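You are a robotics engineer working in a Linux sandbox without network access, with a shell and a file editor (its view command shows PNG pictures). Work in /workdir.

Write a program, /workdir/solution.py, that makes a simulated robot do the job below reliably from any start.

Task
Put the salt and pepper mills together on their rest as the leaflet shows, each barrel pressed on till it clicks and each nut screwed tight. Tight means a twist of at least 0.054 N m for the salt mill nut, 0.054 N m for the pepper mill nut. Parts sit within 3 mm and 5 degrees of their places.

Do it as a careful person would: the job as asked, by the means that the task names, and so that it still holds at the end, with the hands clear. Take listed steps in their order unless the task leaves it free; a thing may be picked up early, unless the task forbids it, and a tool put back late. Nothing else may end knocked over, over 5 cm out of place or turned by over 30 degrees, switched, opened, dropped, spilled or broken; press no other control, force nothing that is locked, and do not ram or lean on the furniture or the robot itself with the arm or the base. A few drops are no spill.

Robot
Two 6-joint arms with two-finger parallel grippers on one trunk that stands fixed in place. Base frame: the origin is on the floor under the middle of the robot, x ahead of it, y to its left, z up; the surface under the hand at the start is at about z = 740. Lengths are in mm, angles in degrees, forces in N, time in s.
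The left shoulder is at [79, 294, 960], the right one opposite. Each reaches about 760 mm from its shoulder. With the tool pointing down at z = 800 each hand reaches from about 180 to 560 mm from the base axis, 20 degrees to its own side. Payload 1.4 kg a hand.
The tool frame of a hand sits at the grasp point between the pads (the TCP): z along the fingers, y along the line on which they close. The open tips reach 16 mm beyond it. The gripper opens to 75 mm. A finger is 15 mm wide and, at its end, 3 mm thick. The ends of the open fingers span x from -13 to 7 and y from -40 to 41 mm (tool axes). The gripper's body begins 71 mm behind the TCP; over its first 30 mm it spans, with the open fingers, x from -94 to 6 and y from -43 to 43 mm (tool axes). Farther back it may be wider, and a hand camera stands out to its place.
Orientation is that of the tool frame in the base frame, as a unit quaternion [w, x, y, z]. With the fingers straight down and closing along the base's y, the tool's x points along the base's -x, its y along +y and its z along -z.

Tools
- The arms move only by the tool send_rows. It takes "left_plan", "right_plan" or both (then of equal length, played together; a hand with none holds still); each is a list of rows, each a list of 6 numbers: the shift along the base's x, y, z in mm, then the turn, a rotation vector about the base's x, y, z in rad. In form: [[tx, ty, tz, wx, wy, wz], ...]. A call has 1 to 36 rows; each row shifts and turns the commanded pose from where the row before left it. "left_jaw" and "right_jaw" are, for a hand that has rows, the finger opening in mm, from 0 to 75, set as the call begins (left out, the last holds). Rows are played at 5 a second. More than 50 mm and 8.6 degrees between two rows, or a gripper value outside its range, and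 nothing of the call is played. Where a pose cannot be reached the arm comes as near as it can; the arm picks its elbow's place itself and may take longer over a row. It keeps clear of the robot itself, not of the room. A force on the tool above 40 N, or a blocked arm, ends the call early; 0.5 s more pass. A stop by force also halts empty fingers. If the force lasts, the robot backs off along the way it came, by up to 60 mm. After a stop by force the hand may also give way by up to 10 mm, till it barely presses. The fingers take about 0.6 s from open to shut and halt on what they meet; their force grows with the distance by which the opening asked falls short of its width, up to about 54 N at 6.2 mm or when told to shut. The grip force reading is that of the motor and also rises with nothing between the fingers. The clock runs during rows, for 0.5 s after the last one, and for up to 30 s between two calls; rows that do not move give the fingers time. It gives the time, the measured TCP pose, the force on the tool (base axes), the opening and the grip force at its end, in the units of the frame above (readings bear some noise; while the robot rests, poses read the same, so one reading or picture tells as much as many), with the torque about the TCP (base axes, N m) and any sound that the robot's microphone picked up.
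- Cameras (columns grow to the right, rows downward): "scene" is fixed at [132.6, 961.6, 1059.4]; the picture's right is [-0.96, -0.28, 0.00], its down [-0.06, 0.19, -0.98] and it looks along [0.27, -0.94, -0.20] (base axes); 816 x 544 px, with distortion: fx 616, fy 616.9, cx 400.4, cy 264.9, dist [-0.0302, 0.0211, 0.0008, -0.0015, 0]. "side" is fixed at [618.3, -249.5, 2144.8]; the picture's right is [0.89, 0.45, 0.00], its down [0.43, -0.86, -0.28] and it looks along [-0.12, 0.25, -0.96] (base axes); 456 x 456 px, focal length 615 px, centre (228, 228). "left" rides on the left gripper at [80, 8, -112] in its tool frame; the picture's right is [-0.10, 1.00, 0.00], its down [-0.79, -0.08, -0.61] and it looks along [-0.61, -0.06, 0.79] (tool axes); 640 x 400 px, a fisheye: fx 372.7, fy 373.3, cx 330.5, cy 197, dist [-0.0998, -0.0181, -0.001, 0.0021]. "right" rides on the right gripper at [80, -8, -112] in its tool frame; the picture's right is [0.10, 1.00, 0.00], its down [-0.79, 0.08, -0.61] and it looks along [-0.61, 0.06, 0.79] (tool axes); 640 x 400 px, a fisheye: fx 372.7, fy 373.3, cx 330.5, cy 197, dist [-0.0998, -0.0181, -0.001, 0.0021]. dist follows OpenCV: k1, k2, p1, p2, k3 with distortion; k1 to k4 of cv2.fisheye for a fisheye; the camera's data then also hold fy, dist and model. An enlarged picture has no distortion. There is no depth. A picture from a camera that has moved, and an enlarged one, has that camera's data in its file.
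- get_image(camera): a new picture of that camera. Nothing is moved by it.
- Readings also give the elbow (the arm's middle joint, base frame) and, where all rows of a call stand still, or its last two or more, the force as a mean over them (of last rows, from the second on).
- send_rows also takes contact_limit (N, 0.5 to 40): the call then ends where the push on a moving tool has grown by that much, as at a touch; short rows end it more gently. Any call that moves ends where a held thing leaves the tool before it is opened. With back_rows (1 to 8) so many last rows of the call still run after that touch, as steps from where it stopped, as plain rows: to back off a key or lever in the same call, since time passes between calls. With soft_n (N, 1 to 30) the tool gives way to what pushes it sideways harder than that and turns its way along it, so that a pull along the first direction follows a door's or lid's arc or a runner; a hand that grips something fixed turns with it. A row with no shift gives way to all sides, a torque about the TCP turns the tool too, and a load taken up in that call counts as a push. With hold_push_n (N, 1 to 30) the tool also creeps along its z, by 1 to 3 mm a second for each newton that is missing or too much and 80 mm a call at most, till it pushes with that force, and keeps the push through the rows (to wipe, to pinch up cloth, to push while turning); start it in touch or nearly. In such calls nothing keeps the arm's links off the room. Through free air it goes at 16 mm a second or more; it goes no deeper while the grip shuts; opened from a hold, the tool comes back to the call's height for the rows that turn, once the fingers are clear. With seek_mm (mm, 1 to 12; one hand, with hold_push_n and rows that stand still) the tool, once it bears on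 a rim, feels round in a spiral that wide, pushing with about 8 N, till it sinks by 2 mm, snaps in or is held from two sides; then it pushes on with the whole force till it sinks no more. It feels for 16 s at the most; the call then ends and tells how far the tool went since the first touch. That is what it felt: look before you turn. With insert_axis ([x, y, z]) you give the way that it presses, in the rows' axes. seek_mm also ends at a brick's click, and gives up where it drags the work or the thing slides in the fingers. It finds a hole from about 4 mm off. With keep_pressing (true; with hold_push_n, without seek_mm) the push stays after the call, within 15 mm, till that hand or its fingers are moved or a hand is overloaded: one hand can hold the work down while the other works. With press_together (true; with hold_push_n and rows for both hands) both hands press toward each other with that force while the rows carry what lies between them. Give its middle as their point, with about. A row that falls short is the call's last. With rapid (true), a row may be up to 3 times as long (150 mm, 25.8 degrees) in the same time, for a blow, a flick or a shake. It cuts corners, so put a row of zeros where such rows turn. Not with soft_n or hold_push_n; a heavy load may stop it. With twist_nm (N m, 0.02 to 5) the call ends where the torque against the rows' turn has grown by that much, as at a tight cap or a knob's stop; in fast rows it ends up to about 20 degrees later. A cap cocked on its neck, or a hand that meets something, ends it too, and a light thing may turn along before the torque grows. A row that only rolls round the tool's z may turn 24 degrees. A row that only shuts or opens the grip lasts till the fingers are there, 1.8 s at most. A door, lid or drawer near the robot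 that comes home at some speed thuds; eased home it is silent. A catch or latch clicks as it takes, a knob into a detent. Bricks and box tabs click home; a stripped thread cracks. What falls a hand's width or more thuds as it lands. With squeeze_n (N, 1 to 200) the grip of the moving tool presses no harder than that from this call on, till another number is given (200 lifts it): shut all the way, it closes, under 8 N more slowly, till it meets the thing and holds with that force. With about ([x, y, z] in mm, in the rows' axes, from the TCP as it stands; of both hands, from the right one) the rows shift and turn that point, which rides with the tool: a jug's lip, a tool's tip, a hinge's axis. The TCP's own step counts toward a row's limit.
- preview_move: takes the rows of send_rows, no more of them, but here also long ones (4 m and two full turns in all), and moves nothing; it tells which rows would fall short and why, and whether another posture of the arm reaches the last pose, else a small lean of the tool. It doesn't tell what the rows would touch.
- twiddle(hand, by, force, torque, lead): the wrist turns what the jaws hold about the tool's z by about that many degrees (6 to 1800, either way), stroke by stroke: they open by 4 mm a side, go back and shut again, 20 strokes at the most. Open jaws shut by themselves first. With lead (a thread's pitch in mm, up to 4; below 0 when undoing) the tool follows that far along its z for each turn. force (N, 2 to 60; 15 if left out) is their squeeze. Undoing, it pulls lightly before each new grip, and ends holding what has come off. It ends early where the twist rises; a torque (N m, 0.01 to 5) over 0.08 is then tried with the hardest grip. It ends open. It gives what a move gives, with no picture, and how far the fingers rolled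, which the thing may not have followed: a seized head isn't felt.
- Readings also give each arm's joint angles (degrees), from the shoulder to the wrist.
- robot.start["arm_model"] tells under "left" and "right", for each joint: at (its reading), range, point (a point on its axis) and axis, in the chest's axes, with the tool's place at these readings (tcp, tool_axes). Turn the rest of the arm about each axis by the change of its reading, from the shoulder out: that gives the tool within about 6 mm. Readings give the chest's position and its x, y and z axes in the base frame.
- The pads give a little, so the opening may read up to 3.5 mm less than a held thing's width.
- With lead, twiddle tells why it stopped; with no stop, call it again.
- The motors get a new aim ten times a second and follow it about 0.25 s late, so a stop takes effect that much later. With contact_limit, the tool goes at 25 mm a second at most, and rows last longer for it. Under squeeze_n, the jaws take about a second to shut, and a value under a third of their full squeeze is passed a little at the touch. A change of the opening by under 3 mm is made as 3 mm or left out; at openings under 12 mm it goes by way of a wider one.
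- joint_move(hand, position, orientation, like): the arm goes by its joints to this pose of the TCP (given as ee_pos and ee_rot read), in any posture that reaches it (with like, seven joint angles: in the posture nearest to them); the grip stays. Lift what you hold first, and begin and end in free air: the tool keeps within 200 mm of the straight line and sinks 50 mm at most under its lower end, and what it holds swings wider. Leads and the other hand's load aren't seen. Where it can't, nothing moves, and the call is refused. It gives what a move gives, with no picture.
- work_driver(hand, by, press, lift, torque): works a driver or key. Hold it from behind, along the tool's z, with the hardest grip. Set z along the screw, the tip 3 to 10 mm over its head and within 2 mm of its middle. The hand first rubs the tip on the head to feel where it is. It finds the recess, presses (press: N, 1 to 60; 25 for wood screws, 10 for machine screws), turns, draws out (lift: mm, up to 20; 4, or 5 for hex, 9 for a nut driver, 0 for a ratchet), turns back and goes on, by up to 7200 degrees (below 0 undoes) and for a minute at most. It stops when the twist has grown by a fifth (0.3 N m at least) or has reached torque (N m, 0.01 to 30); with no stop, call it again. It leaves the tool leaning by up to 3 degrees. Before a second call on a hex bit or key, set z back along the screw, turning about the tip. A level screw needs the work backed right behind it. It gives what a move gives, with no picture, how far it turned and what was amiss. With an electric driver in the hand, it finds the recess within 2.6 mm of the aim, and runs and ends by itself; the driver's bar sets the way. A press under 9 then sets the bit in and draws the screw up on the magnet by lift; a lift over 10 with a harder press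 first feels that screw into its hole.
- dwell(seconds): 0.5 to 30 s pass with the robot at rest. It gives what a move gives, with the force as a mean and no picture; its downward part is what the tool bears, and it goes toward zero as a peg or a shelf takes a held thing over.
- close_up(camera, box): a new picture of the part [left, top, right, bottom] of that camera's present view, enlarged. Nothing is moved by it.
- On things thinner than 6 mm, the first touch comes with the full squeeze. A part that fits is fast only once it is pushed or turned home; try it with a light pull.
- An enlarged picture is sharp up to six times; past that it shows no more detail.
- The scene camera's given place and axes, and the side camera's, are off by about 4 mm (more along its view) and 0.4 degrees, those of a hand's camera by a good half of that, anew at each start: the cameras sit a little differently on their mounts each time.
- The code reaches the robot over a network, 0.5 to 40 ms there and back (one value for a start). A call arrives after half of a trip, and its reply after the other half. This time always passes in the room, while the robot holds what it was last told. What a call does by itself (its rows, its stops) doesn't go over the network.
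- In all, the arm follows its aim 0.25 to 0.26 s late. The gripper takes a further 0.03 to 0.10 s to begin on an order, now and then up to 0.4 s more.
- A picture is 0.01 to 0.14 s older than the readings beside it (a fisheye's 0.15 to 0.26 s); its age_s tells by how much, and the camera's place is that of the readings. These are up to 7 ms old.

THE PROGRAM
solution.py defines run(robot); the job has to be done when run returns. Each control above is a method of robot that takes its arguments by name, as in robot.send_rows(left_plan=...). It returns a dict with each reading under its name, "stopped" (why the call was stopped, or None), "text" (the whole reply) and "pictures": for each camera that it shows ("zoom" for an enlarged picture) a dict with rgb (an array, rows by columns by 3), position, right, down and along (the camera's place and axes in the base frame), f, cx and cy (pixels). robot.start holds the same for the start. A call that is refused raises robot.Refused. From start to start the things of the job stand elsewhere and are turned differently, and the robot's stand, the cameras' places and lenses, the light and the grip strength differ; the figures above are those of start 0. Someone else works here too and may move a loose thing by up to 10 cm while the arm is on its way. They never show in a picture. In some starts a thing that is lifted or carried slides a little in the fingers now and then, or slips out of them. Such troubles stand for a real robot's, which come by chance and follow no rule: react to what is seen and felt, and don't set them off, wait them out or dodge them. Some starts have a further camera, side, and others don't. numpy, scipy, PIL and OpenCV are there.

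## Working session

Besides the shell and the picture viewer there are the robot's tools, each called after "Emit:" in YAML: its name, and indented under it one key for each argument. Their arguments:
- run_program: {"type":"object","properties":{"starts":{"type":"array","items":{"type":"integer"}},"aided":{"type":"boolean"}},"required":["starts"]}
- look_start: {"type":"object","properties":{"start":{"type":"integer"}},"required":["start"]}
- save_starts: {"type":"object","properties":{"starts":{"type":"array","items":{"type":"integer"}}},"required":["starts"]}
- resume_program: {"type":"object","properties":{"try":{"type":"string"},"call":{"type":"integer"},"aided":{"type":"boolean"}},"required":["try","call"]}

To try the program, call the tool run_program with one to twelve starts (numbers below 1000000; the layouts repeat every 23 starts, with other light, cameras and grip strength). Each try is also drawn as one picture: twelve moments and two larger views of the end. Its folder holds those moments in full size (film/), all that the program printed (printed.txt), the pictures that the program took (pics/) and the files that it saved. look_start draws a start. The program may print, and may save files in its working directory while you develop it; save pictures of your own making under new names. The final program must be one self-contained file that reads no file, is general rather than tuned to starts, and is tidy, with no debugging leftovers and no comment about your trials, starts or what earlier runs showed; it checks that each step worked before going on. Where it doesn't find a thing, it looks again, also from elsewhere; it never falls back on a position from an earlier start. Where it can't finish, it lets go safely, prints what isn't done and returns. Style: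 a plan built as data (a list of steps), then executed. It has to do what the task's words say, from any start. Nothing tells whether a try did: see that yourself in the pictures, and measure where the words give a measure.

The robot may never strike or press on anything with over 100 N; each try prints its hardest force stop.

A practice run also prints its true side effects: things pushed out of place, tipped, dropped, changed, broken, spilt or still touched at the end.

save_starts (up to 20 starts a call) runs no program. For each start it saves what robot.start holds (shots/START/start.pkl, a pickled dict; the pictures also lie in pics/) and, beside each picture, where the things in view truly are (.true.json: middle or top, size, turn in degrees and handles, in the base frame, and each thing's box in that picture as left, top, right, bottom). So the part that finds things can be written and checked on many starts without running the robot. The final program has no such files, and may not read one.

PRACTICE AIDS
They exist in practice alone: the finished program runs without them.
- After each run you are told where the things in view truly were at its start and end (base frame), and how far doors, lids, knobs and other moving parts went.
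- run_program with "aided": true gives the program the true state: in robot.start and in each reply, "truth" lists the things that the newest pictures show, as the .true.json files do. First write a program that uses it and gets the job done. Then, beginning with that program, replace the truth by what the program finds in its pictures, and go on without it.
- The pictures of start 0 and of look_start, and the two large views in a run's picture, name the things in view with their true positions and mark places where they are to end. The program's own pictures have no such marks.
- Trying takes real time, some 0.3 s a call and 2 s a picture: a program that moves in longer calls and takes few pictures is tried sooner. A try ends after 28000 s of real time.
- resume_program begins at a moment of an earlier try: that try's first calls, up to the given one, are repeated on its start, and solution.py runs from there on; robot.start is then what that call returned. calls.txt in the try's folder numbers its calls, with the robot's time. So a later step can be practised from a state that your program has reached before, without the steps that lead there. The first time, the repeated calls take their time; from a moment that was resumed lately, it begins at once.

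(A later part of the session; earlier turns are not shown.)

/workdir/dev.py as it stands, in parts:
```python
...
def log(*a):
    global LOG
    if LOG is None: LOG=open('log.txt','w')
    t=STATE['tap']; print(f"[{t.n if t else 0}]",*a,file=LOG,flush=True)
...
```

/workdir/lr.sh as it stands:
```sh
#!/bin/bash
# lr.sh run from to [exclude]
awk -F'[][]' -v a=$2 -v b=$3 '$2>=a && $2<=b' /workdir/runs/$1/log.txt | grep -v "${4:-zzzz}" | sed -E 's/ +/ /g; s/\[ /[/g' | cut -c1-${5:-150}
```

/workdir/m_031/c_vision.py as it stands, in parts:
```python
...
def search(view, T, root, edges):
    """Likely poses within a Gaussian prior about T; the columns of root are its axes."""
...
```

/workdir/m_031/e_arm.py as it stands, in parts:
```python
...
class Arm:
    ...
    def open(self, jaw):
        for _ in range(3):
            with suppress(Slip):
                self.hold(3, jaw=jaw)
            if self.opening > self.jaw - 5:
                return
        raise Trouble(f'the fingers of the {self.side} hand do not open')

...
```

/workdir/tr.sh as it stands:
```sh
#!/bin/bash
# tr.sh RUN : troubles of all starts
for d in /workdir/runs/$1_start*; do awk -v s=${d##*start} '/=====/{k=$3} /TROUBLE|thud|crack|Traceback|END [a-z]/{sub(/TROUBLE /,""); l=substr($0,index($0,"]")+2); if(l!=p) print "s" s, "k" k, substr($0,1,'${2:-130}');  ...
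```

Emit:
run_program:
  starts: [139,144,148,149,150,152,153,154,155,158]
  aided: false

```text
start 139: the program ran to its end; ended at 2335 s after 1516 calls; force stops 0; side effects: none; picture: runs/031_start139/film.png
truly, at the start (base frame, mm): mill rest middle [537.0, 13.0, 750.0], turned -90.0 degrees; salt mill foot middle [354.0, -88.0, 754.0], turned 96.0 degrees; salt mill shaft middle [694.0, -93.0, 828.0], turned -82.0 degrees; salt burr ring middle [495.0, 266.0, 751.0], turned 22.0 degrees; spacer sleeve middle [399.0, 72.0, 751.0], turned -153.0 degrees; guide collar middle [434.0, -140.0, 749.0], turned 168.0 degrees; salt mill head middle [569.0, 255.0, 758.0], turned 171.0 degrees; pepper mill foot middle [358.0, 263.0, 754.0], turned -64.0 degrees; pepper mill shaft middle [685.0, -30.0, 828.0], turned -57.0 degrees; pepper burr ring middle [300.0, 14.0, 751.0], turned 72.0 degrees; spacer sleeve middle [451.0, 105.0, 751.0], turned -169.0 degrees; guide collar middle [422.0, 429.0, 749.0], turned 180.0 degrees; pepper mill head middle [452.0, 184.0, 758.0], turned 2.0 degrees; salt mill barrel middle [671.0, 353.0, 766.0], turned 42.0 degrees; salt mill nut middle [752.0, -172.0, 749.0], turned -174.0 degrees; pepper mill barrel middle [617.0, -223.0, 766.0], turned 110.0 degrees
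truly, at the end (base frame, mm): mill rest middle [537.0, 13.0, 750.0], turned -90.0 degrees; salt mill foot middle [547.0, 62.0, 767.0], turned 146.0 degrees; salt mill shaft middle [547.0, 62.0, 829.0], turned -116.0 degrees; salt burr ring middle [548.0, 62.0, 780.0], turned -34.0 degrees; spacer sleeve middle [547.0, 62.0, 792.0], turned 134.0 degrees; guide collar middle [547.0, 62.0, 859.0], turned -166.0 degrees; salt mill head middle [547.0, 61.0, 878.0], turned 68.0 degrees; pepper mill foot middle [547.0, -37.0, 767.0], turned -143.0 degrees; pepper mill shaft middle [548.0, -37.0, 829.0], turned 168.0 degrees; pepper burr ring middle [548.0, -37.0, 780.0], turned 36.0 degrees; spacer sleeve middle [548.0, -37.0, 792.0], turned 32.0 degrees; guide collar middle [548.0, -37.0, 860.0], turned 55.0 degrees; pepper mill head middle [548.0, -37.0, 878.0], turned -96.0 degrees; salt mill barrel middle [547.0, 62.0, 815.0], turned -166.0 degrees; salt mill nut middle [547.0, 62.0, 906.0], turned -172.0 degrees; pepper mill barrel middle [548.0, -37.0, 815.0], turned -95.0 degrees
DONE 26 None
real 3457 1516 calls; troubles 2

start 144: the program ran to its end; ended at 2263 s after 1398 calls; force stops 0; side effects: none; picture: runs/031_start144/film.png
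truly, at the start (base frame, mm): mill rest middle [472.0, 24.0, 750.0], turned -91.0 degrees; salt mill foot middle [302.0, -31.0, 754.0], turned 58.0 degrees; salt mill shaft middle [635.0, -159.0, 828.0], turned -120.0 degrees; salt burr ring middle [558.0, 351.0, 751.0], turned -171.0 degrees; spacer sleeve middle [561.0, -132.0, 751.0], turned -101.0 degrees; guide collar middle [385.0, -301.0, 749.0], turned -151.0 degrees; salt mill head middle [266.0, 243.0, 758.0], turned 67.0 degrees; pepper mill foot middle [575.0, 191.0, 754.0], turned -89.0 degrees; pepper mill shaft middle [667.0, -104.0, 828.0], turned -95.0 degrees; pepper burr ring middle [469.0, -377.0, 751.0], turned -165.0 degrees; spacer sleeve middle [407.0, -177.0, 751.0], turned -82.0 degrees; guide collar middle [546.0, 277.0, 749.0], turned 78.0 degrees; pepper mill head middle [597.0, 76.0, 758.0], turned -176.0 degrees; salt mill barrel middle [345.0, 109.0, 766.0], turned 83.0 degrees; salt mill nut middle [597.0, -10.0, 749.0], turned 50.0 degrees; pepper mill barrel middle [637.0, -294.0, 766.0], turned -2.0 degrees
truly, at the end (base frame, mm): mill rest middle [472.0, 24.0, 750.0], turned -91.0 degrees; salt mill foot middle [484.0, 74.0, 767.0], turned 144.0 degrees; salt mill shaft middle [484.0, 74.0, 829.0], turned -70.0 degrees; salt burr ring middle [484.0, 73.0, 780.0], turned 144.0 degrees; spacer sleeve middle [482.0, -25.0, 792.0], turned 119.0 degrees; guide collar middle [484.0, 74.0, 859.0], turned -139.0 degrees; salt mill head middle [484.0, 74.0, 878.0], turned -156.0 degrees; pepper mill foot middle [482.0, -26.0, 767.0], turned -142.0 degrees; pepper mill shaft middle [483.0, -26.0, 829.0], turned 153.0 degrees; pepper burr ring middle [482.0, -25.0, 780.0], turned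 -142.0 degrees; spacer sleeve middle [484.0, 73.0, 792.0], turned 35.0 degrees; guide collar middle [482.0, -26.0, 859.0], turned 33.0 degrees; pepper mill head middle [483.0, -25.0, 878.0], turned 65.0 degrees; salt mill barrel middle [483.0, 74.0, 815.0], turned 134.0 degrees; salt mill nut middle [484.0, 74.0, 906.0], turned -170.0 degrees; pepper mill barrel middle [482.0, -26.0, 815.0], turned -154.0 degrees
DONE 26 None
real 3485 1398 calls; troubles 2

start 148: the program ran to its end; ended at 2548 s after 1428 calls; force stops 0; side effects: none; picture: runs/031_start148/film.png
truly, at the start (base frame, mm): mill rest middle [337.0, -176.0, 750.0], turned 26.0 degrees; salt mill foot middle [463.0, -462.0, 754.0], turned -66.0 degrees; salt mill shaft middle [560.0, -413.0, 828.0], turned -117.0 degrees; salt burr ring middle [518.0, 41.0, 751.0], turned 118.0 degrees; spacer sleeve middle [487.0, -309.0, 751.0], turned 134.0 degrees; guide collar middle [726.0, -389.0, 749.0], turned -156.0 degrees; salt mill head middle [338.0, -19.0, 758.0], turned 6.0 degrees; pepper mill foot middle [433.0, -21.0, 754.0], turned 83.0 degrees; pepper mill shaft middle [589.0, -356.0, 828.0], turned -92.0 degrees; pepper burr ring middle [617.0, -99.0, 751.0], turned 92.0 degrees; spacer sleeve middle [597.0, -526.0, 751.0], turned 38.0 degrees; guide collar middle [608.0, 72.0, 749.0], turned 81.0 degrees; pepper mill head middle [561.0, 156.0, 758.0], turned 153.0 degrees; salt mill barrel middle [384.0, 211.0, 766.0], turned -132.0 degrees; salt mill nut middle [379.0, -345.0, 749.0], turned -153.0 degrees; pepper mill barrel middle [523.0, -149.0, 766.0], turned 128.0 degrees
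truly, at the end (base frame, mm): mill rest middle [337.0, -176.0, 750.0], turned 26.0 degrees; salt mill foot middle [287.0, -189.0, 767.0], turned 15.0 degrees; salt mill shaft middle [287.0, -190.0, 829.0], turned -153.0 degrees; salt burr ring middle [287.0, -189.0, 780.0], turned 15.0 degrees; spacer sleeve middle [287.0, -190.0, 792.0], turned 31.0 degrees; guide collar middle [288.0, -190.0, 860.0], turned -166.0 degrees; salt mill head middle [287.0, -190.0, 878.0], turned -146.0 degrees; pepper mill foot middle [377.0, -145.0, 767.0], turned 26.0 degrees; pepper mill shaft middle [377.0, -146.0, 829.0], turned 47.0 degrees; pepper burr ring middle [377.0, -146.0, 780.0], turned 27.0 degrees; spacer sleeve middle [377.0, -146.0, 792.0], turned -167.0 degrees; guide collar middle [377.0, -146.0, 859.0], turned 24.0 degrees; pepper mill head middle [377.0, -146.0, 878.0], turned -126.0 degrees; salt mill barrel middle [288.0, -189.0, 815.0], turned -124.0 degrees; salt mill nut middle [287.0, -190.0, 906.0], turned 165.0 degrees; pepper mill barrel middle [377.0, -146.0, 815.0], turned 136.0 degrees
DONE 26 None
real 3670 1428 calls; troubles 3

start 149: the program ran to its end; ended at 2157 s after 1312 calls; force stops 0; side effects: none; picture: runs/031_start149/film.png
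truly, at the start (base frame, mm): mill rest middle [519.0, 86.0, 750.0], turned 90.0 degrees; salt mill foot middle [498.0, -369.0, 754.0], turned -105.0 degrees; salt mill shaft middle [598.0, -164.0, 828.0], turned -85.0 degrees; salt burr ring middle [622.0, 79.0, 751.0], turned 134.0 degrees; spacer sleeve middle [431.0, 119.0, 751.0], turned -6.0 degrees; guide collar middle [406.0, -2.0, 749.0], turned 135.0 degrees; salt mill head middle [367.0, 201.0, 758.0], turned -158.0 degrees; pepper mill foot middle [457.0, 284.0, 754.0], turned -132.0 degrees; pepper mill shaft middle [593.0, -100.0, 828.0], turned -60.0 degrees; pepper burr ring middle [510.0, -193.0, 751.0], turned -29.0 degrees; spacer sleeve middle [732.0, -212.0, 751.0], turned 170.0 degrees; guide collar middle [456.0, -83.0, 749.0], turned 102.0 degrees; pepper mill head middle [478.0, 377.0, 758.0], turned -76.0 degrees; salt mill barrel middle [568.0, 306.0, 766.0], turned 89.0 degrees; salt mill nut middle [422.0, -213.0, 749.0], turned -42.0 degrees; pepper mill barrel middle [634.0, -301.0, 766.0], turned 158.0 degrees
truly, at the end (base frame, mm): mill rest middle [519.0, 86.0, 750.0], turned 90.0 degrees; salt mill foot middle [510.0, 36.0, 767.0], turned -32.0 degrees; salt mill shaft middle [511.0, 36.0, 829.0], turned -161.0 degrees; salt burr ring middle [510.0, 35.0, 780.0], turned 148.0 degrees; spacer sleeve middle [511.0, 36.0, 792.0], turned -100.0 degrees; guide collar middle [511.0, 36.0, 859.0], turned 130.0 degrees; salt mill head middle [511.0, 36.0, 878.0], turned 115.0 degrees; pepper mill foot middle [510.0, 136.0, 767.0], turned 159.0 degrees; pepper mill shaft middle [510.0, 135.0, 829.0], turned -99.0 degrees; pepper burr ring middle [511.0, 136.0, 780.0], turned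 -21.0 degrees; spacer sleeve middle [510.0, 135.0, 792.0], turned 151.0 degrees; guide collar middle [510.0, 135.0, 859.0], turned 104.0 degrees; pepper mill head middle [510.0, 135.0, 878.0], turned 178.0 degrees; salt mill barrel middle [510.0, 36.0, 815.0], turned 158.0 degrees; salt mill nut middle [511.0, 36.0, 906.0], turned -73.0 degrees; pepper mill barrel middle [510.0, 136.0, 815.0], turned -163.0 degrees
DONE 26 None
real 3188 1312 calls; troubles 0

start 150: the program ran to its end; ended at 2317 s after 1381 calls; force stops 0; side effects: none; picture: runs/031_start150/film.png
truly, at the start (base frame, mm): mill rest middle [445.0, 5.0, 750.0], turned 7.0 degrees; salt mill foot middle [336.0, -126.0, 754.0], turned -61.0 degrees; salt mill shaft middle [627.0, -73.0, 828.0], turned -83.0 degrees; salt burr ring middle [558.0, 364.0, 751.0], turned 116.0 degrees; spacer sleeve middle [332.0, 186.0, 751.0], turned 138.0 degrees; guide collar middle [412.0, -248.0, 749.0], turned -93.0 degrees; salt mill head middle [590.0, 140.0, 758.0], turned 26.0 degrees; pepper mill foot middle [454.0, 307.0, 754.0], turned 24.0 degrees; pepper mill shaft middle [619.0, -9.0, 828.0], turned -58.0 degrees; pepper burr ring middle [714.0, -152.0, 751.0], turned 123.0 degrees; spacer sleeve middle [488.0, 217.0, 751.0], turned 71.0 degrees; guide collar middle [442.0, 132.0, 749.0], turned -36.0 degrees; pepper mill head middle [302.0, 249.0, 758.0], turned 145.0 degrees; salt mill barrel middle [572.0, 252.0, 766.0], turned -27.0 degrees; salt mill nut middle [434.0, -92.0, 749.0], turned -102.0 degrees; pepper mill barrel middle [640.0, -371.0, 766.0], turned 25.0 degrees
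truly, at the end (base frame, mm): mill rest middle [445.0, 5.0, 750.0], turned 7.0 degrees; salt mill foot middle [394.0, 8.0, 767.0], turned -40.0 degrees; salt mill shaft middle [394.0, 8.0, 829.0], turned 91.0 degrees; salt burr ring middle [395.0, 8.0, 780.0], turned 140.0 degrees; spacer sleeve middle [494.0, 21.0, 792.0], turned 42.0 degrees; guide collar middle [394.0, 8.0, 859.0], turned -77.0 degrees; salt mill head middle [394.0, 8.0, 878.0], turned -173.0 degrees; pepper mill foot middle [494.0, 21.0, 767.0], turned -33.0 degrees; pepper mill shaft middle [493.0, 21.0, 829.0], turned -119.0 degrees; pepper burr ring middle [494.0, 21.0, 780.0], turned 147.0 degrees; spacer sleeve middle [394.0, 8.0, 792.0], turned 178.0 degrees; guide collar middle [493.0, 21.0, 859.0], turned -51.0 degrees; pepper mill head middle [493.0, 21.0, 878.0], turned 67.0 degrees; salt mill barrel middle [394.0, 8.0, 815.0], turned -173.0 degrees; salt mill nut middle [394.0, 8.0, 906.0], turned 89.0 degrees; pepper mill barrel middle [493.0, 22.0, 815.0], turned 104.0 degrees
DONE 26 None
real 3441 1381 calls; troubles 2

start 152: the program ran to its end; ended at 2034 s after 1271 calls; force stops 0; side effects: none; picture: runs/031_start152/film.png
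truly, at the start (base frame, mm): mill rest middle [431.0, 34.0, 750.0], turned -16.0 degrees; salt mill foot middle [380.0, -117.0, 754.0], turned 168.0 degrees; salt mill shaft middle [596.0, -125.0, 828.0], turned -109.0 degrees; salt burr ring middle [575.0, 196.0, 751.0], turned 108.0 degrees; spacer sleeve middle [577.0, 29.0, 751.0], turned 78.0 degrees; guide collar middle [505.0, -133.0, 749.0], turned -148.0 degrees; salt mill head middle [475.0, 217.0, 758.0], turned -42.0 degrees; pepper mill foot middle [348.0, 251.0, 754.0], turned -114.0 degrees; pepper mill shaft middle [617.0, -64.0, 828.0], turned -84.0 degrees; pepper burr ring middle [346.0, -289.0, 751.0], turned -174.0 degrees; spacer sleeve middle [489.0, -215.0, 751.0], turned -21.0 degrees; guide collar middle [419.0, 385.0, 749.0], turned -22.0 degrees; pepper mill head middle [627.0, 96.0, 758.0], turned -118.0 degrees; salt mill barrel middle [601.0, 308.0, 766.0], turned 104.0 degrees; salt mill nut middle [549.0, -393.0, 749.0], turned 59.0 degrees; pepper mill barrel middle [450.0, -276.0, 766.0], turned 1.0 degrees
truly, at the end (base frame, mm): mill rest middle [431.0, 34.0, 750.0], turned -16.0 degrees; salt mill foot middle [386.0, 58.0, 767.0], turned 145.0 degrees; salt mill shaft middle [386.0, 58.0, 829.0], turned -22.0 degrees; salt burr ring middle [386.0, 57.0, 780.0], turned 146.0 degrees; spacer sleeve middle [484.0, 29.0, 792.0], turned 8.0 degrees; guide collar middle [483.0, 29.0, 859.0], turned -143.0 degrees; salt mill head middle [386.0, 58.0, 878.0], turned -15.0 degrees; pepper mill foot middle [483.0, 29.0, 767.0], turned 144.0 degrees; pepper mill shaft middle [483.0, 29.0, 829.0], turned -117.0 degrees; pepper burr ring middle [483.0, 30.0, 780.0], turned 144.0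 degrees; spacer sleeve middle [386.0, 58.0, 792.0], turned 57.0 degrees; guide collar middle [386.0, 58.0, 859.0], turned -91.0 degrees; pepper mill head middle [483.0, 29.0, 878.0], turned 159.0 degrees; salt mill barrel middle [386.0, 57.0, 815.0], turned 142.0 degrees; salt mill nut middle [386.0, 58.0, 906.0], turned 179.0 degrees; pepper mill barrel middle [483.0, 30.0, 815.0], turned -142.0 degrees
DONE 26 None
real 2991 1271 calls; troubles 1

start 153: the program ran to its end; ended at 2206 s after 1287 calls; force stops 0; side effects: none; picture: runs/031_start153/film.png
truly, at the start (base frame, mm): mill rest middle [480.0, 130.0, 750.0], turned -90.0 degrees; salt mill foot middle [398.0, -78.0, 754.0], turned -133.0 degrees; salt mill shaft middle [625.0, -64.0, 828.0], turned -107.0 degrees; salt burr ring middle [396.0, 362.0, 751.0], turned -56.0 degrees; spacer sleeve middle [507.0, 390.0, 751.0], turned -9.0 degrees; guide collar middle [542.0, -180.0, 749.0], turned -98.0 degrees; salt mill head middle [331.0, 87.0, 758.0], turned 137.0 degrees; pepper mill foot middle [333.0, 184.0, 754.0], turned 137.0 degrees; pepper mill shaft middle [644.0, -3.0, 828.0], turned -82.0 degrees; pepper burr ring middle [235.0, -71.0, 751.0], turned -16.0 degrees; spacer sleeve middle [575.0, 232.0, 751.0], turned -25.0 degrees; guide collar middle [622.0, 156.0, 749.0], turned -162.0 degrees; pepper mill head middle [280.0, 401.0, 758.0], turned 152.0 degrees; salt mill barrel middle [505.0, 300.0, 766.0], turned -69.0 degrees; salt mill nut middle [359.0, -187.0, 749.0], turned -16.0 degrees; pepper mill barrel middle [514.0, -47.0, 766.0], turned -151.0 degrees
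truly, at the end (base frame, mm): mill rest middle [480.0, 130.0, 750.0], turned -90.0 degrees; salt mill foot middle [491.0, 180.0, 767.0], turned -23.0 degrees; salt mill shaft middle [491.0, 180.0, 829.0], turned 36.0 degrees; salt burr ring middle [491.0, 180.0, 780.0], turned -23.0 degrees; spacer sleeve middle [491.0, 180.0, 792.0], turned 36.0 degrees; guide collar middle [491.0, 180.0, 859.0], turned -90.0 degrees; salt mill head middle [491.0, 180.0, 878.0], turned -138.0 degrees; pepper mill foot middle [491.0, 80.0, 767.0], turned 146.0 degrees; pepper mill shaft middle [491.0, 79.0, 829.0], turned 138.0 degrees; pepper burr ring middle [491.0, 79.0, 780.0], turned 146.0 degrees; spacer sleeve middle [491.0, 79.0, 792.0], turned -154.0 degrees; guide collar middle [491.0, 79.0, 859.0], turned -161.0 degrees; pepper mill head middle [491.0, 79.0, 878.0], turned -129.0 degrees; salt mill barrel middle [491.0, 180.0, 815.0], turned 107.0 degrees; salt mill nut middle [491.0, 180.0, 906.0], turned 140.0 degrees; pepper mill barrel middle [491.0, 80.0, 815.0], turned 146.0 degrees
DONE 26 None
real 3481 1287 calls; troubles 0

start 154: the program ran to its end; ended at 2287 s after 1436 calls; force stops 0; side effects: none; picture: runs/031_start154/film.png
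truly, at the start (base frame, mm): mill rest middle [506.0, -163.0, 750.0], turned -83.0 degrees; salt mill foot middle [270.0, -263.0, 754.0], turned 176.0 degrees; salt mill shaft middle [560.0, -387.0, 828.0], turned -86.0 degrees; salt burr ring middle [357.0, 225.0, 751.0], turned 25.0 degrees; spacer sleeve middle [381.0, -168.0, 751.0], turned -14.0 degrees; guide collar middle [398.0, -530.0, 749.0], turned -155.0 degrees; salt mill head middle [622.0, 89.0, 758.0], turned -31.0 degrees; pepper mill foot middle [272.0, 75.0, 754.0], turned -142.0 degrees; pepper mill shaft middle [556.0, -323.0, 828.0], turned -61.0 degrees; pepper burr ring middle [457.0, 19.0, 751.0], turned 90.0 degrees; spacer sleeve middle [617.0, -301.0, 751.0], turned -136.0 degrees; guide collar middle [517.0, 99.0, 749.0], turned 81.0 degrees; pepper mill head middle [584.0, -13.0, 758.0], turned 90.0 degrees; salt mill barrel middle [634.0, -175.0, 766.0], turned -120.0 degrees; salt mill nut middle [319.0, -205.0, 749.0], turned -121.0 degrees; pepper mill barrel middle [457.0, -423.0, 766.0], turned 106.0 degrees
truly, at the end (base frame, mm): mill rest middle [506.0, -163.0, 750.0], turned -83.0 degrees; salt mill foot middle [509.0, -112.0, 767.0], turned -163.0 degrees; salt mill shaft middle [509.0, -112.0, 829.0], turned 146.0 degrees; salt burr ring middle [510.0, -113.0, 780.0], turned 17.0 degrees; spacer sleeve middle [509.0, -112.0, 792.0], turned -169.0 degrees; guide collar middle [509.0, -112.0, 860.0], turned -108.0 degrees; salt mill head middle [509.0, -112.0, 878.0], turned 148.0 degrees; pepper mill foot middle [523.0, -212.0, 767.0], turned -171.0 degrees; pepper mill shaft middle [523.0, -212.0, 829.0], turned -61.0 degrees; pepper burr ring middle [523.0,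 -212.0, 780.0], turned 9.0 degrees; spacer sleeve middle [523.0, -212.0, 792.0], turned -172.0 degrees; guide collar middle [523.0, -212.0, 859.0], turned 34.0 degrees; pepper mill head middle [523.0, -212.0, 878.0], turned 124.0 degrees; salt mill barrel middle [510.0, -112.0, 815.0], turned 138.0 degrees; salt mill nut middle [509.0, -112.0, 906.0], turned 125.0 degrees; pepper mill barrel middle [523.0, -212.0, 815.0], turned -171.0 degrees
DONE 26 None
real 3426 1436 calls; troubles 1

start 155: the program ran to its end; ended at 2221 s after 1361 calls; force stops 0; side effects: none; picture: runs/031_start155/film.png
truly, at the start (base frame, mm): mill rest middle [483.0, 16.0, 750.0], turned -84.0 degrees; salt mill foot middle [540.0, -203.0, 754.0], turned -94.0 degrees; salt mill shaft middle [633.0, -184.0, 828.0], turned -95.0 degrees; salt burr ring middle [585.0, 100.0, 751.0], turned -15.0 degrees; spacer sleeve middle [475.0, 177.0, 751.0], turned -131.0 degrees; guide collar middle [349.0, -189.0, 749.0], turned -58.0 degrees; salt mill head middle [466.0, 360.0, 758.0], turned -88.0 degrees; pepper mill foot middle [361.0, 369.0, 754.0], turned 161.0 degrees; pepper mill shaft middle [638.0, -120.0, 828.0], turned -70.0 degrees; pepper burr ring middle [642.0, -35.0, 751.0], turned -97.0 degrees; spacer sleeve middle [371.0, -58.0, 751.0], turned 134.0 degrees; guide collar middle [574.0, 369.0, 749.0], turned -14.0 degrees; pepper mill head middle [584.0, 202.0, 758.0], turned -66.0 degrees; salt mill barrel middle [594.0, 292.0, 766.0], turned -13.0 degrees; salt mill nut middle [419.0, -184.0, 749.0], turned -1.0 degrees; pepper mill barrel middle [484.0, -332.0, 766.0], turned 93.0 degrees
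truly, at the end (base frame, mm): mill rest middle [483.0, 16.0, 750.0], turned -84.0 degrees; salt mill foot middle [489.0, 67.0, 767.0], turned -34.0 degrees; salt mill shaft middle [489.0, 66.0, 829.0], turned 158.0 degrees; salt burr ring middle [490.0, 66.0, 780.0], turned -34.0 degrees; spacer sleeve middle [499.0, -32.0, 792.0], turned -121.0 degrees; guide collar middle [489.0, 66.0, 859.0], turned -30.0 degrees; salt mill head middle [489.0, 66.0, 878.0], turned 75.0 degrees; pepper mill foot middle [499.0, -33.0, 767.0], turned 27.0 degrees; pepper mill shaft middle [499.0, -32.0, 829.0], turned -21.0 degrees; pepper burr ring middle [499.0, -33.0, 780.0], turned -153.0 degrees; spacer sleeve middle [489.0, 66.0, 792.0], turned -9.0 degrees; guide collar middle [499.0, -33.0, 859.0], turned -105.0 degrees; pepper mill head middle [499.0, -32.0, 878.0], turned -15.0 degrees; salt mill barrel middle [489.0, 66.0, 815.0], turned 120.0 degrees; salt mill nut middle [489.0, 66.0, 906.0], turned -80.0 degrees; pepper mill barrel middle [499.0, -33.0, 815.0], turned -164.0 degrees
DONE 26 None
real 3236 1361 calls; troubles 1

start 158: the program ran to its end; ended at 2539 s after 1666 calls; force stops 0; side effects: none; picture: runs/031_start158/film.png
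truly, at the start (base frame, mm): mill rest middle [423.0, 15.0, 750.0], turned -157.0 degrees; salt mill foot middle [623.0, 131.0, 754.0], turned 102.0 degrees; salt mill shaft middle [608.0, -15.0, 828.0], turned -90.0 degrees; salt burr ring middle [272.0, 224.0, 751.0], turned -8.0 degrees; spacer sleeve middle [375.0, 283.0, 751.0], turned 40.0 degrees; guide collar middle [384.0, -186.0, 749.0], turned 162.0 degrees; salt mill head middle [358.0, 210.0, 758.0], turned -130.0 degrees; pepper mill foot middle [281.0, 338.0, 754.0], turned -22.0 degrees; pepper mill shaft middle [608.0, 49.0, 828.0], turned -65.0 degrees; pepper burr ring middle [459.0, -279.0, 751.0], turned -149.0 degrees; spacer sleeve middle [538.0, 159.0, 751.0], turned 167.0 degrees; guide collar middle [628.0, 351.0, 749.0], turned -172.0 degrees; pepper mill head middle [610.0, 243.0, 758.0], turned 135.0 degrees; salt mill barrel middle [499.0, 392.0, 766.0], turned -7.0 degrees; salt mill nut middle [379.0, -104.0, 749.0], turned 87.0 degrees; pepper mill barrel middle [629.0, -113.0, 766.0], turned 173.0 degrees
truly, at the end (base frame, mm): mill rest middle [423.0, 15.0, 750.0], turned -157.0 degrees; salt mill foot middle [474.0, 25.0, 767.0], turned 129.0 degrees; salt mill shaft middle [473.0, 25.0, 829.0], turned -4.0 degrees; salt burr ring middle [474.0, 25.0, 780.0], turned 129.0 degrees; spacer sleeve middle [473.0, 25.0, 792.0], turned 47.0 degrees; guide collar middle [474.0, 25.0, 859.0], turned 149.0 degrees; salt mill head middle [474.0, 25.0, 878.0], turned -91.0 degrees; pepper mill foot middle [380.0, -13.0, 767.0], turned -142.0 degrees; pepper mill shaft middle [380.0, -13.0, 829.0], turned -103.0 degrees; pepper burr ring middle [380.0, -13.0, 780.0], turned -142.0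 degrees; spacer sleeve middle [379.0, -13.0, 792.0], turned 47.0 degrees; guide collar middle [380.0, -13.0, 859.0], turned -8.0 degrees; pepper mill head middle [380.0, -13.0, 878.0], turned 82.0 degrees; salt mill barrel middle [473.0, 25.0, 815.0], turned 119.0 degrees; salt mill nut middle [473.0, 25.0, 906.0], turned 166.0 degrees; pepper mill barrel middle [381.0, -14.0, 815.0], turned 152.0 degrees
DONE 26 None
real 4094 1666 calls; troubles 1
```

```bash
cd /workdir; ./tr.sh 031 160; for s in 139 144 148 149 150 152 153 154 155 158; do echo "== $s"; grep -E "SEATED .* nut" runs/031_start$s/log.txt | cut -c1-60 | tr '\n' ';'; echo; awk '/===== 2[14] /{f=1} /===== 2[25] /{f=0} f&&/turned/' runs/031_start$s/log.txt | sed -E 's/.*turned sq ([0-9]+) by ([0-9-]+) Mz ([0-9-]+) ([0-9-]+).*/sq\1:\3,\4/' | tr '\n' ' '; echo; done; grep -h '!!' runs/031_start*/log.txt | sed -E 's/^\[[0-9]+\] //' | cut -c1-110 | sort | uniq -c | sort -rn | head -20
```

```text
s139 k16 [679] !! send_rows stopped in row 12 (left hand): the held thing left the tool; the commanded pose is now the measured one heard: thud | stopped in row 12 (left
s139 k16 [679] the left arm was stopped: stopped in row 12 (left hand): the held thing left the tool; the commanded pose is now the measured one
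s139 k18 [784] the right arm was stopped: stopped in row 8 (right hand): the held thing left the tool; the commanded pose is now the measured one
s144 k20 [906] a pose was out of the reach of the left arm
s144 k22 [1129] the nut has missed the shaft
s148 k5 [181] the shaft is not where it should be
s148 k15 [738] the collar is not where it should be
s150 k5 [171] a pose is beyond the reach of the right arm
s150 k7 [311] the right arm was stopped: stopped in row 7 (right hand): the held thing left the tool; the commanded pose is now the measured one
s152 k13 [495] the right arm was stopped: stopped in row 8 (right hand): the held thing left the tool; the commanded pose is now the measured one
s154 k6 [264] the shaft is held up 11 mm above its seat
s155 k4 [130] the foot is not where it should be
s158 k16 [719] the left arm was stopped: stopped in row 7 (left hand): the held thing left the tool; the commanded pose is now the measured one
== 139
[881] SEATED salt nut [0.8 0.7 5.4] tilt 0.3 TRUE ;[1144] SEATED salt nut [-0.5 -2.2  0.1] tilt 1.6 TRUE ;[1191] SEATED pepper nut [ 0.7 -0.1  4.9] tilt 0.4 TRUE ;[1508] SEATED pepper nut [ 3.5 -1.1  0.6] tilt 0.8 TRUE ;
sq24:50,-10 sq26:110,20 sq35:190,10 sq35:180,10 sq24:200,10 sq24:190,60 sq33:250,-10 sq33:250,30 
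== 144
[828] SEATED salt nut [0.9 0.4 5. ] tilt 0.8 TRUE ;[1097] SEATED salt nut [-1.  -0.3 -0.6] tilt 1.8 TRUE ;[1159] SEATED pepper nut [ 0.  -0.1  4.9] tilt 0.1 TRUE ;[1389] SEATED pepper nut [ 1.7 -1.2  0.4] tilt 0.3 TRUE ;
sq24:140,0 sq24:170,-10 sq24:120,10 sq33:160,20 sq33:250,50 
== 148
[998] SEATED salt nut [-0.2 -0.3  6.1] tilt 0.3 TRUE ;[1167] SEATED salt nut [-1.9 -1.8  1.7] tilt 0.9 TRUE ;[1215] SEATED pepper nut [ 0.4 -0.4  5.5] tilt 0.1 TRUE ;[1420] SEATED pepper nut [-1.4 -0.3  0.7] tilt 0.5 TRUE ;
sq24:30,40 sq26:200,0 sq26:190,-10 sq24:130,30 sq33:180,10 sq33:180,20 
== 149
[833] SEATED salt nut [0.4 0.2 5.6] tilt 0.5 TRUE ;[1044] SEATED salt nut [ 1.8 -1.9 -0. ] tilt 1.8 TRUE ;[1078] SEATED pepper nut [0.  0.2 5.5] tilt 0.1 TRUE ;[1302] SEATED pepper nut [ 0.5 -0.3  0.8] tilt 0.7 TRUE ;
sq24:160,40 sq33:170,30 sq33:180,20 sq24:160,10 sq24:170,30 
== 150
[946] SEATED salt nut [1.3 0.4 5.2] tilt 0.4 TRUE ;[1120] SEATED salt nut [ 1.5 -1.2  0.8] tilt 0.6 TRUE ;[1152] SEATED pepper nut [ 1.3 -0.   4.9] tilt 0.1 TRUE ;[1373] SEATED pepper nut [1.2 1.2 0.3] tilt 0.5 TRUE ;
sq24:200,20 sq24:240,0 sq24:-10,40 sq26:100,20 sq35:250,20 sq35:240,20 
== 152
[821] SEATED salt nut [ 0.7 -0.6  5.8] tilt 0.2 TRUE ;[1024] SEATED salt nut [ 0.9 -0.3  0.2] tilt 1.4 TRUE ;[1058] SEATED pepper nut [ 0.5 -0.1  5.9] tilt 0.1 TRUE ;[1263] SEATED pepper nut [ 2.8 -1.4  0. ] tilt 1.3 TRUE ;
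sq24:190,-10 sq24:140,-10 sq24:100,30 sq33:190,20 sq33:170,30 
== 153
[788] SEATED salt nut [ 1.5 -0.4  5.3] tilt 1.1 TRUE ;[980] SEATED salt nut [-1.1  0.3  0.1] tilt 1.1 TRUE ;[1024] SEATED pepper nut [0.1 0.2 5.3] tilt 0.3 TRUE ;[1277] SEATED pepper nut [ 1.1 -2.   0.5] tilt 0.7 TRUE ;
sq24:80,-10 sq33:150,-10 sq33:160,0 sq24:90,40 sq26:120,20 sq35:140,10 sq44:220,10 sq44:230,20 
== 154
[902] SEATED salt nut [0.2 0.  6.4] tilt 0.3 TRUE ;[1129] SEATED salt nut [0.5 0.5 0.4] tilt 0.5 TRUE ;[1163] SEATED pepper nut [ 0.8 -0.3  5.4] tilt 0.5 TRUE ;[1427] SEATED pepper nut [ 0.4 -1.4  0.6] tilt 0.7 TRUE ;
sq24:150,20 sq33:190,10 sq33:250,0 sq24:60,60 sq26:110,-10 sq35:140,30 sq44:240,10 sq44:210,10 
== 155
[866] SEATED salt nut [ 1.3 -0.1  5.4] tilt 0.2 TRUE ;[1050] SEATED salt nut [ 1.9 -0.6 -0.2] tilt 0.8 TRUE ;[1084] SEATED pepper nut [0.9 0.5 6.5] tilt 0.4 TRUE ;[1353] SEATED pepper nut [ 1.5 -1.3  0.2] tilt 0.9 TRUE ;
sq24:150,-10 sq24:190,0 sq24:190,0 sq24:200,-10 
== 158
[965] SEATED salt nut [0.3 0.3 5.2] tilt 0.4 TRUE ;[1292] SEATED salt nut [ 0.3 -1.4  0.3] tilt 1.5 TRUE ;[1346] SEATED pepper nut [ 1.2 -0.2  4.7] tilt 0.1 TRUE ;[1658] SEATED pepper nut [-0.2 -0.6  1.1] tilt 0.5 TRUE ;
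sq24:110,20 sq33:160,30 sq42:180,40 sq42:150,40 sq51:370,50 sq51:440,40 sq24:140,0 sq24:110,30 sq33:210,-10 sq33:180,40 
     20 !! send_rows None heard: snap
      2 !! send_rows stopped in row 8 (right hand): the held thing left the tool; the commanded pose is now the measur
      1 !! send_rows stopped in row 7 (right hand): the held thing left the tool; the commanded pose is now the measur
      1 !! send_rows stopped in row 7 (left hand): the held thing left the tool; the commanded pose is now the measure
      1 !! send_rows stopped in row 12 (left hand): the held thing left the tool; the commanded pose is now the measur
      1 !! send_rows None left hand out of reach, approached as far as the arm can: row 1 (row 1: the arm would meet t
```

View /workdir/runs/031_start148/film.png

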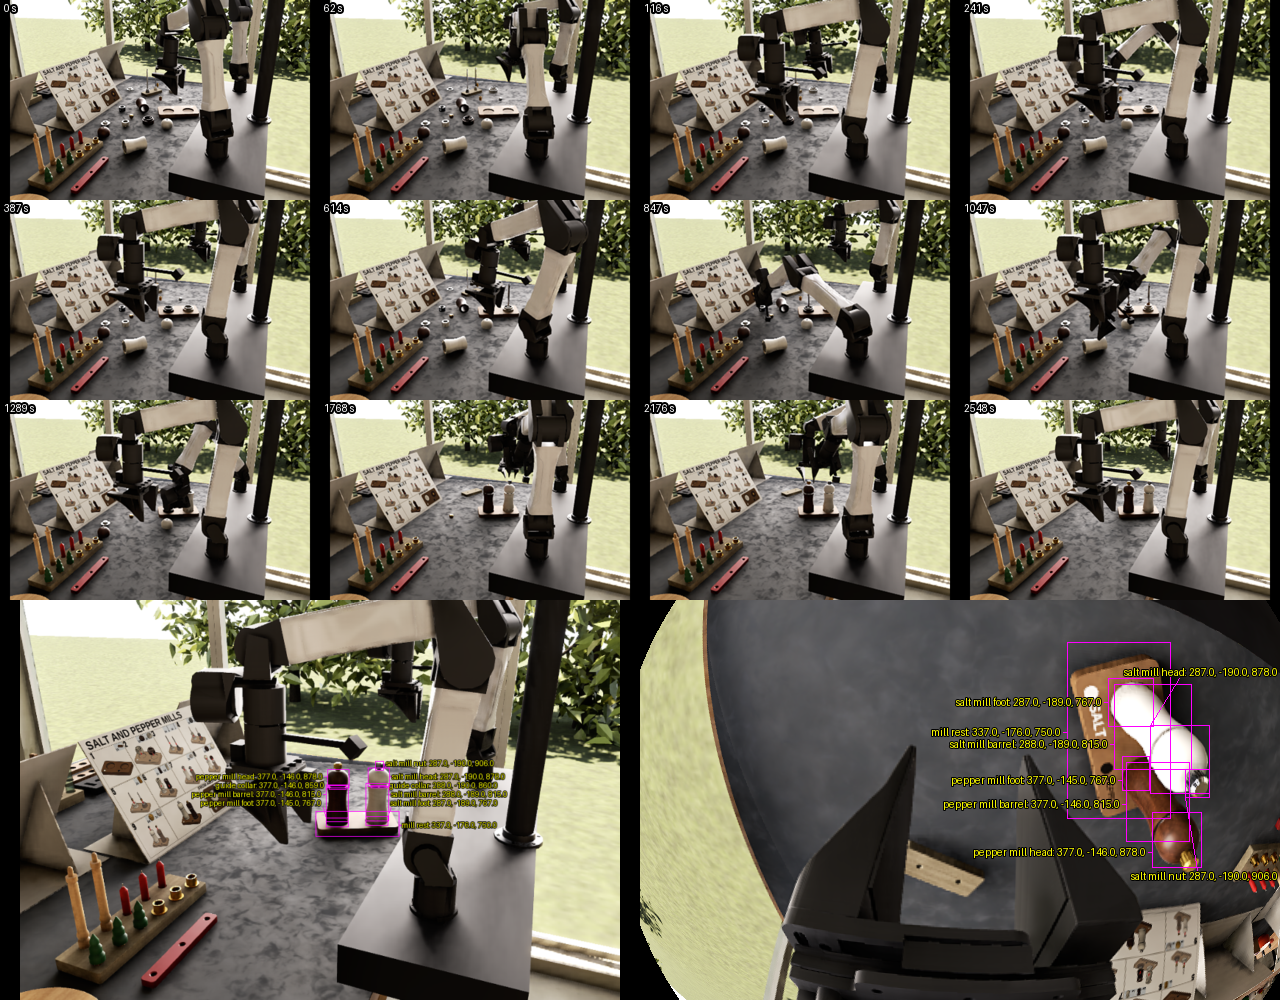

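```bash
cd /workdir && cat > /tmp/t.py <<'E'
import re,glob,numpy as np
free=[];rows=[]
for f in sorted(glob.glob('runs/03[01]_start*/log.txt')):
    gap=9; r=[]
    for l in open(f):
        m=re.search(r'gap ([-\d.]+)',l)
        if m: gap=float(m.group(1))
        m=re.search(r'turned sq (\d+) by ([-\d]+) Mz ([-\d]+) ([-\d]+)',l)
        if m:
            sq,by,a,b=map(int,m.groups())
            if sq==10 and gap>1.2: r.append((a,b,a-max(b,0)))
    free+=r
    if r: r=np.array(r); print(f[5:17],len(r),'loaded mean %.0f sd %.0f max %.0f | after %.0f sd %.0f | twist mean %.0f max %.0f'%(r[:,0].mean(),r[:,0].std(),r[:,0].max(),r[:,1].mean(),r[:,1].std(),r[:,2].mean(),r[:,2].max()))
free=np.array(free); print(len(free),np.percentile(free[:,2],[50,90,99,100]))
E
python3 - < /tmp/t.py; ./lr.sh 031_start158 1240 1295 "see\|key" 130
```

```text
030_start115 28 loaded mean 20 sd 20 max 80 | after 5 sd 17 | twist mean 10 max 80
030_start118 27 loaded mean 14 sd 26 max 70 | after -2 sd 23 | twist mean 6 max 70
030_start119 29 loaded mean 17 sd 21 max 60 | after 8 sd 17 | twist mean 6 max 50
030_start120 26 loaded mean 16 sd 24 max 60 | after 11 sd 26 | twist mean -1 max 60
030_start123 30 loaded mean 14 sd 19 max 50 | after 7 sd 24 | twist mean -0 max 40
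030_start124 42 loaded mean 19 sd 24 max 70 | after 12 sd 18 | twist mean 3 max 60
030_start128 29 loaded mean 18 sd 25 max 70 | after 11 sd 26 | twist mean 1 max 70
030_start133 28 loaded mean 24 sd 21 max 80 | after 11 sd 19 | twist mean 10 max 60
030_start134 33 loaded mean 12 sd 21 max 60 | after 3 sd 17 | twist mean 4 max 60
030_start137 27 loaded mean 10 sd 23 max 60 | after 5 sd 17 | twist mean 1 max 60
031_start139 33 loaded mean 19 sd 18 max 50 | after 13 sd 16 | twist mean 5 max 50
031_start144 31 loaded mean 16 sd 20 max 60 | after 7 sd 25 | twist mean 2 max 60
031_start148 24 loaded mean 22 sd 23 max 80 | after 6 sd 23 | twist mean 10 max 80
031_start149 28 loaded mean 16 sd 24 max 50 | after 10 sd 19 | twist mean 3 max 50
031_start150 26 loaded mean 13 sd 21 max 50 | after 4 sd 18 | twist mean 4 max 50
031_start152 24 loaded mean 3 sd 16 max 30 | after 13 sd 20 | twist mean -13 max 20
031_start153 27 loaded mean 12 sd 20 max 80 | after 9 sd 20 | twist mean -2 max 60
031_start154 28 loaded mean 11 sd 26 max 60 | after 9 sd 19 | twist mean -2 max 60
031_start155 32 loaded mean 19 sd 28 max 100 | after 2 sd 18 | twist mean 11 max 90
031_start158 28 loaded mean 12 sd 17 max 40 | after 6 sd 20 | twist mean 0 max 30
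580 [ 0. 40. 70. 90.]
[1241] turned sq 33 by 49 Mz 160 30 [-1.5 -0.4 -0.8] 
[1255] turned sq 42 by 49 Mz 180 40 [-1.9 -3.3 -2.9] 
[1266] turned sq 42 by 49 Mz 150 40 [-1.8 -1.8 -1.9] 
[1275] turned sq 51 by 48 Mz 370 50 [1. -1.4 0.9] 
[1286] turned sq 51 by 47 Mz 440 40 [-2.9 -1.1 -9. ] 
[1292] SEATED salt nut [0.3 -1.4 0.3] tilt 1.5 TRUE 
[1292] ===== 22 fit the pepper mill's nut clock 1929 real 2790 cpu 173
[1292] PLAN nut at [602.2 403.6 749. ] left pitch 18 bearing 10 pick 1.6 total 1.8
```

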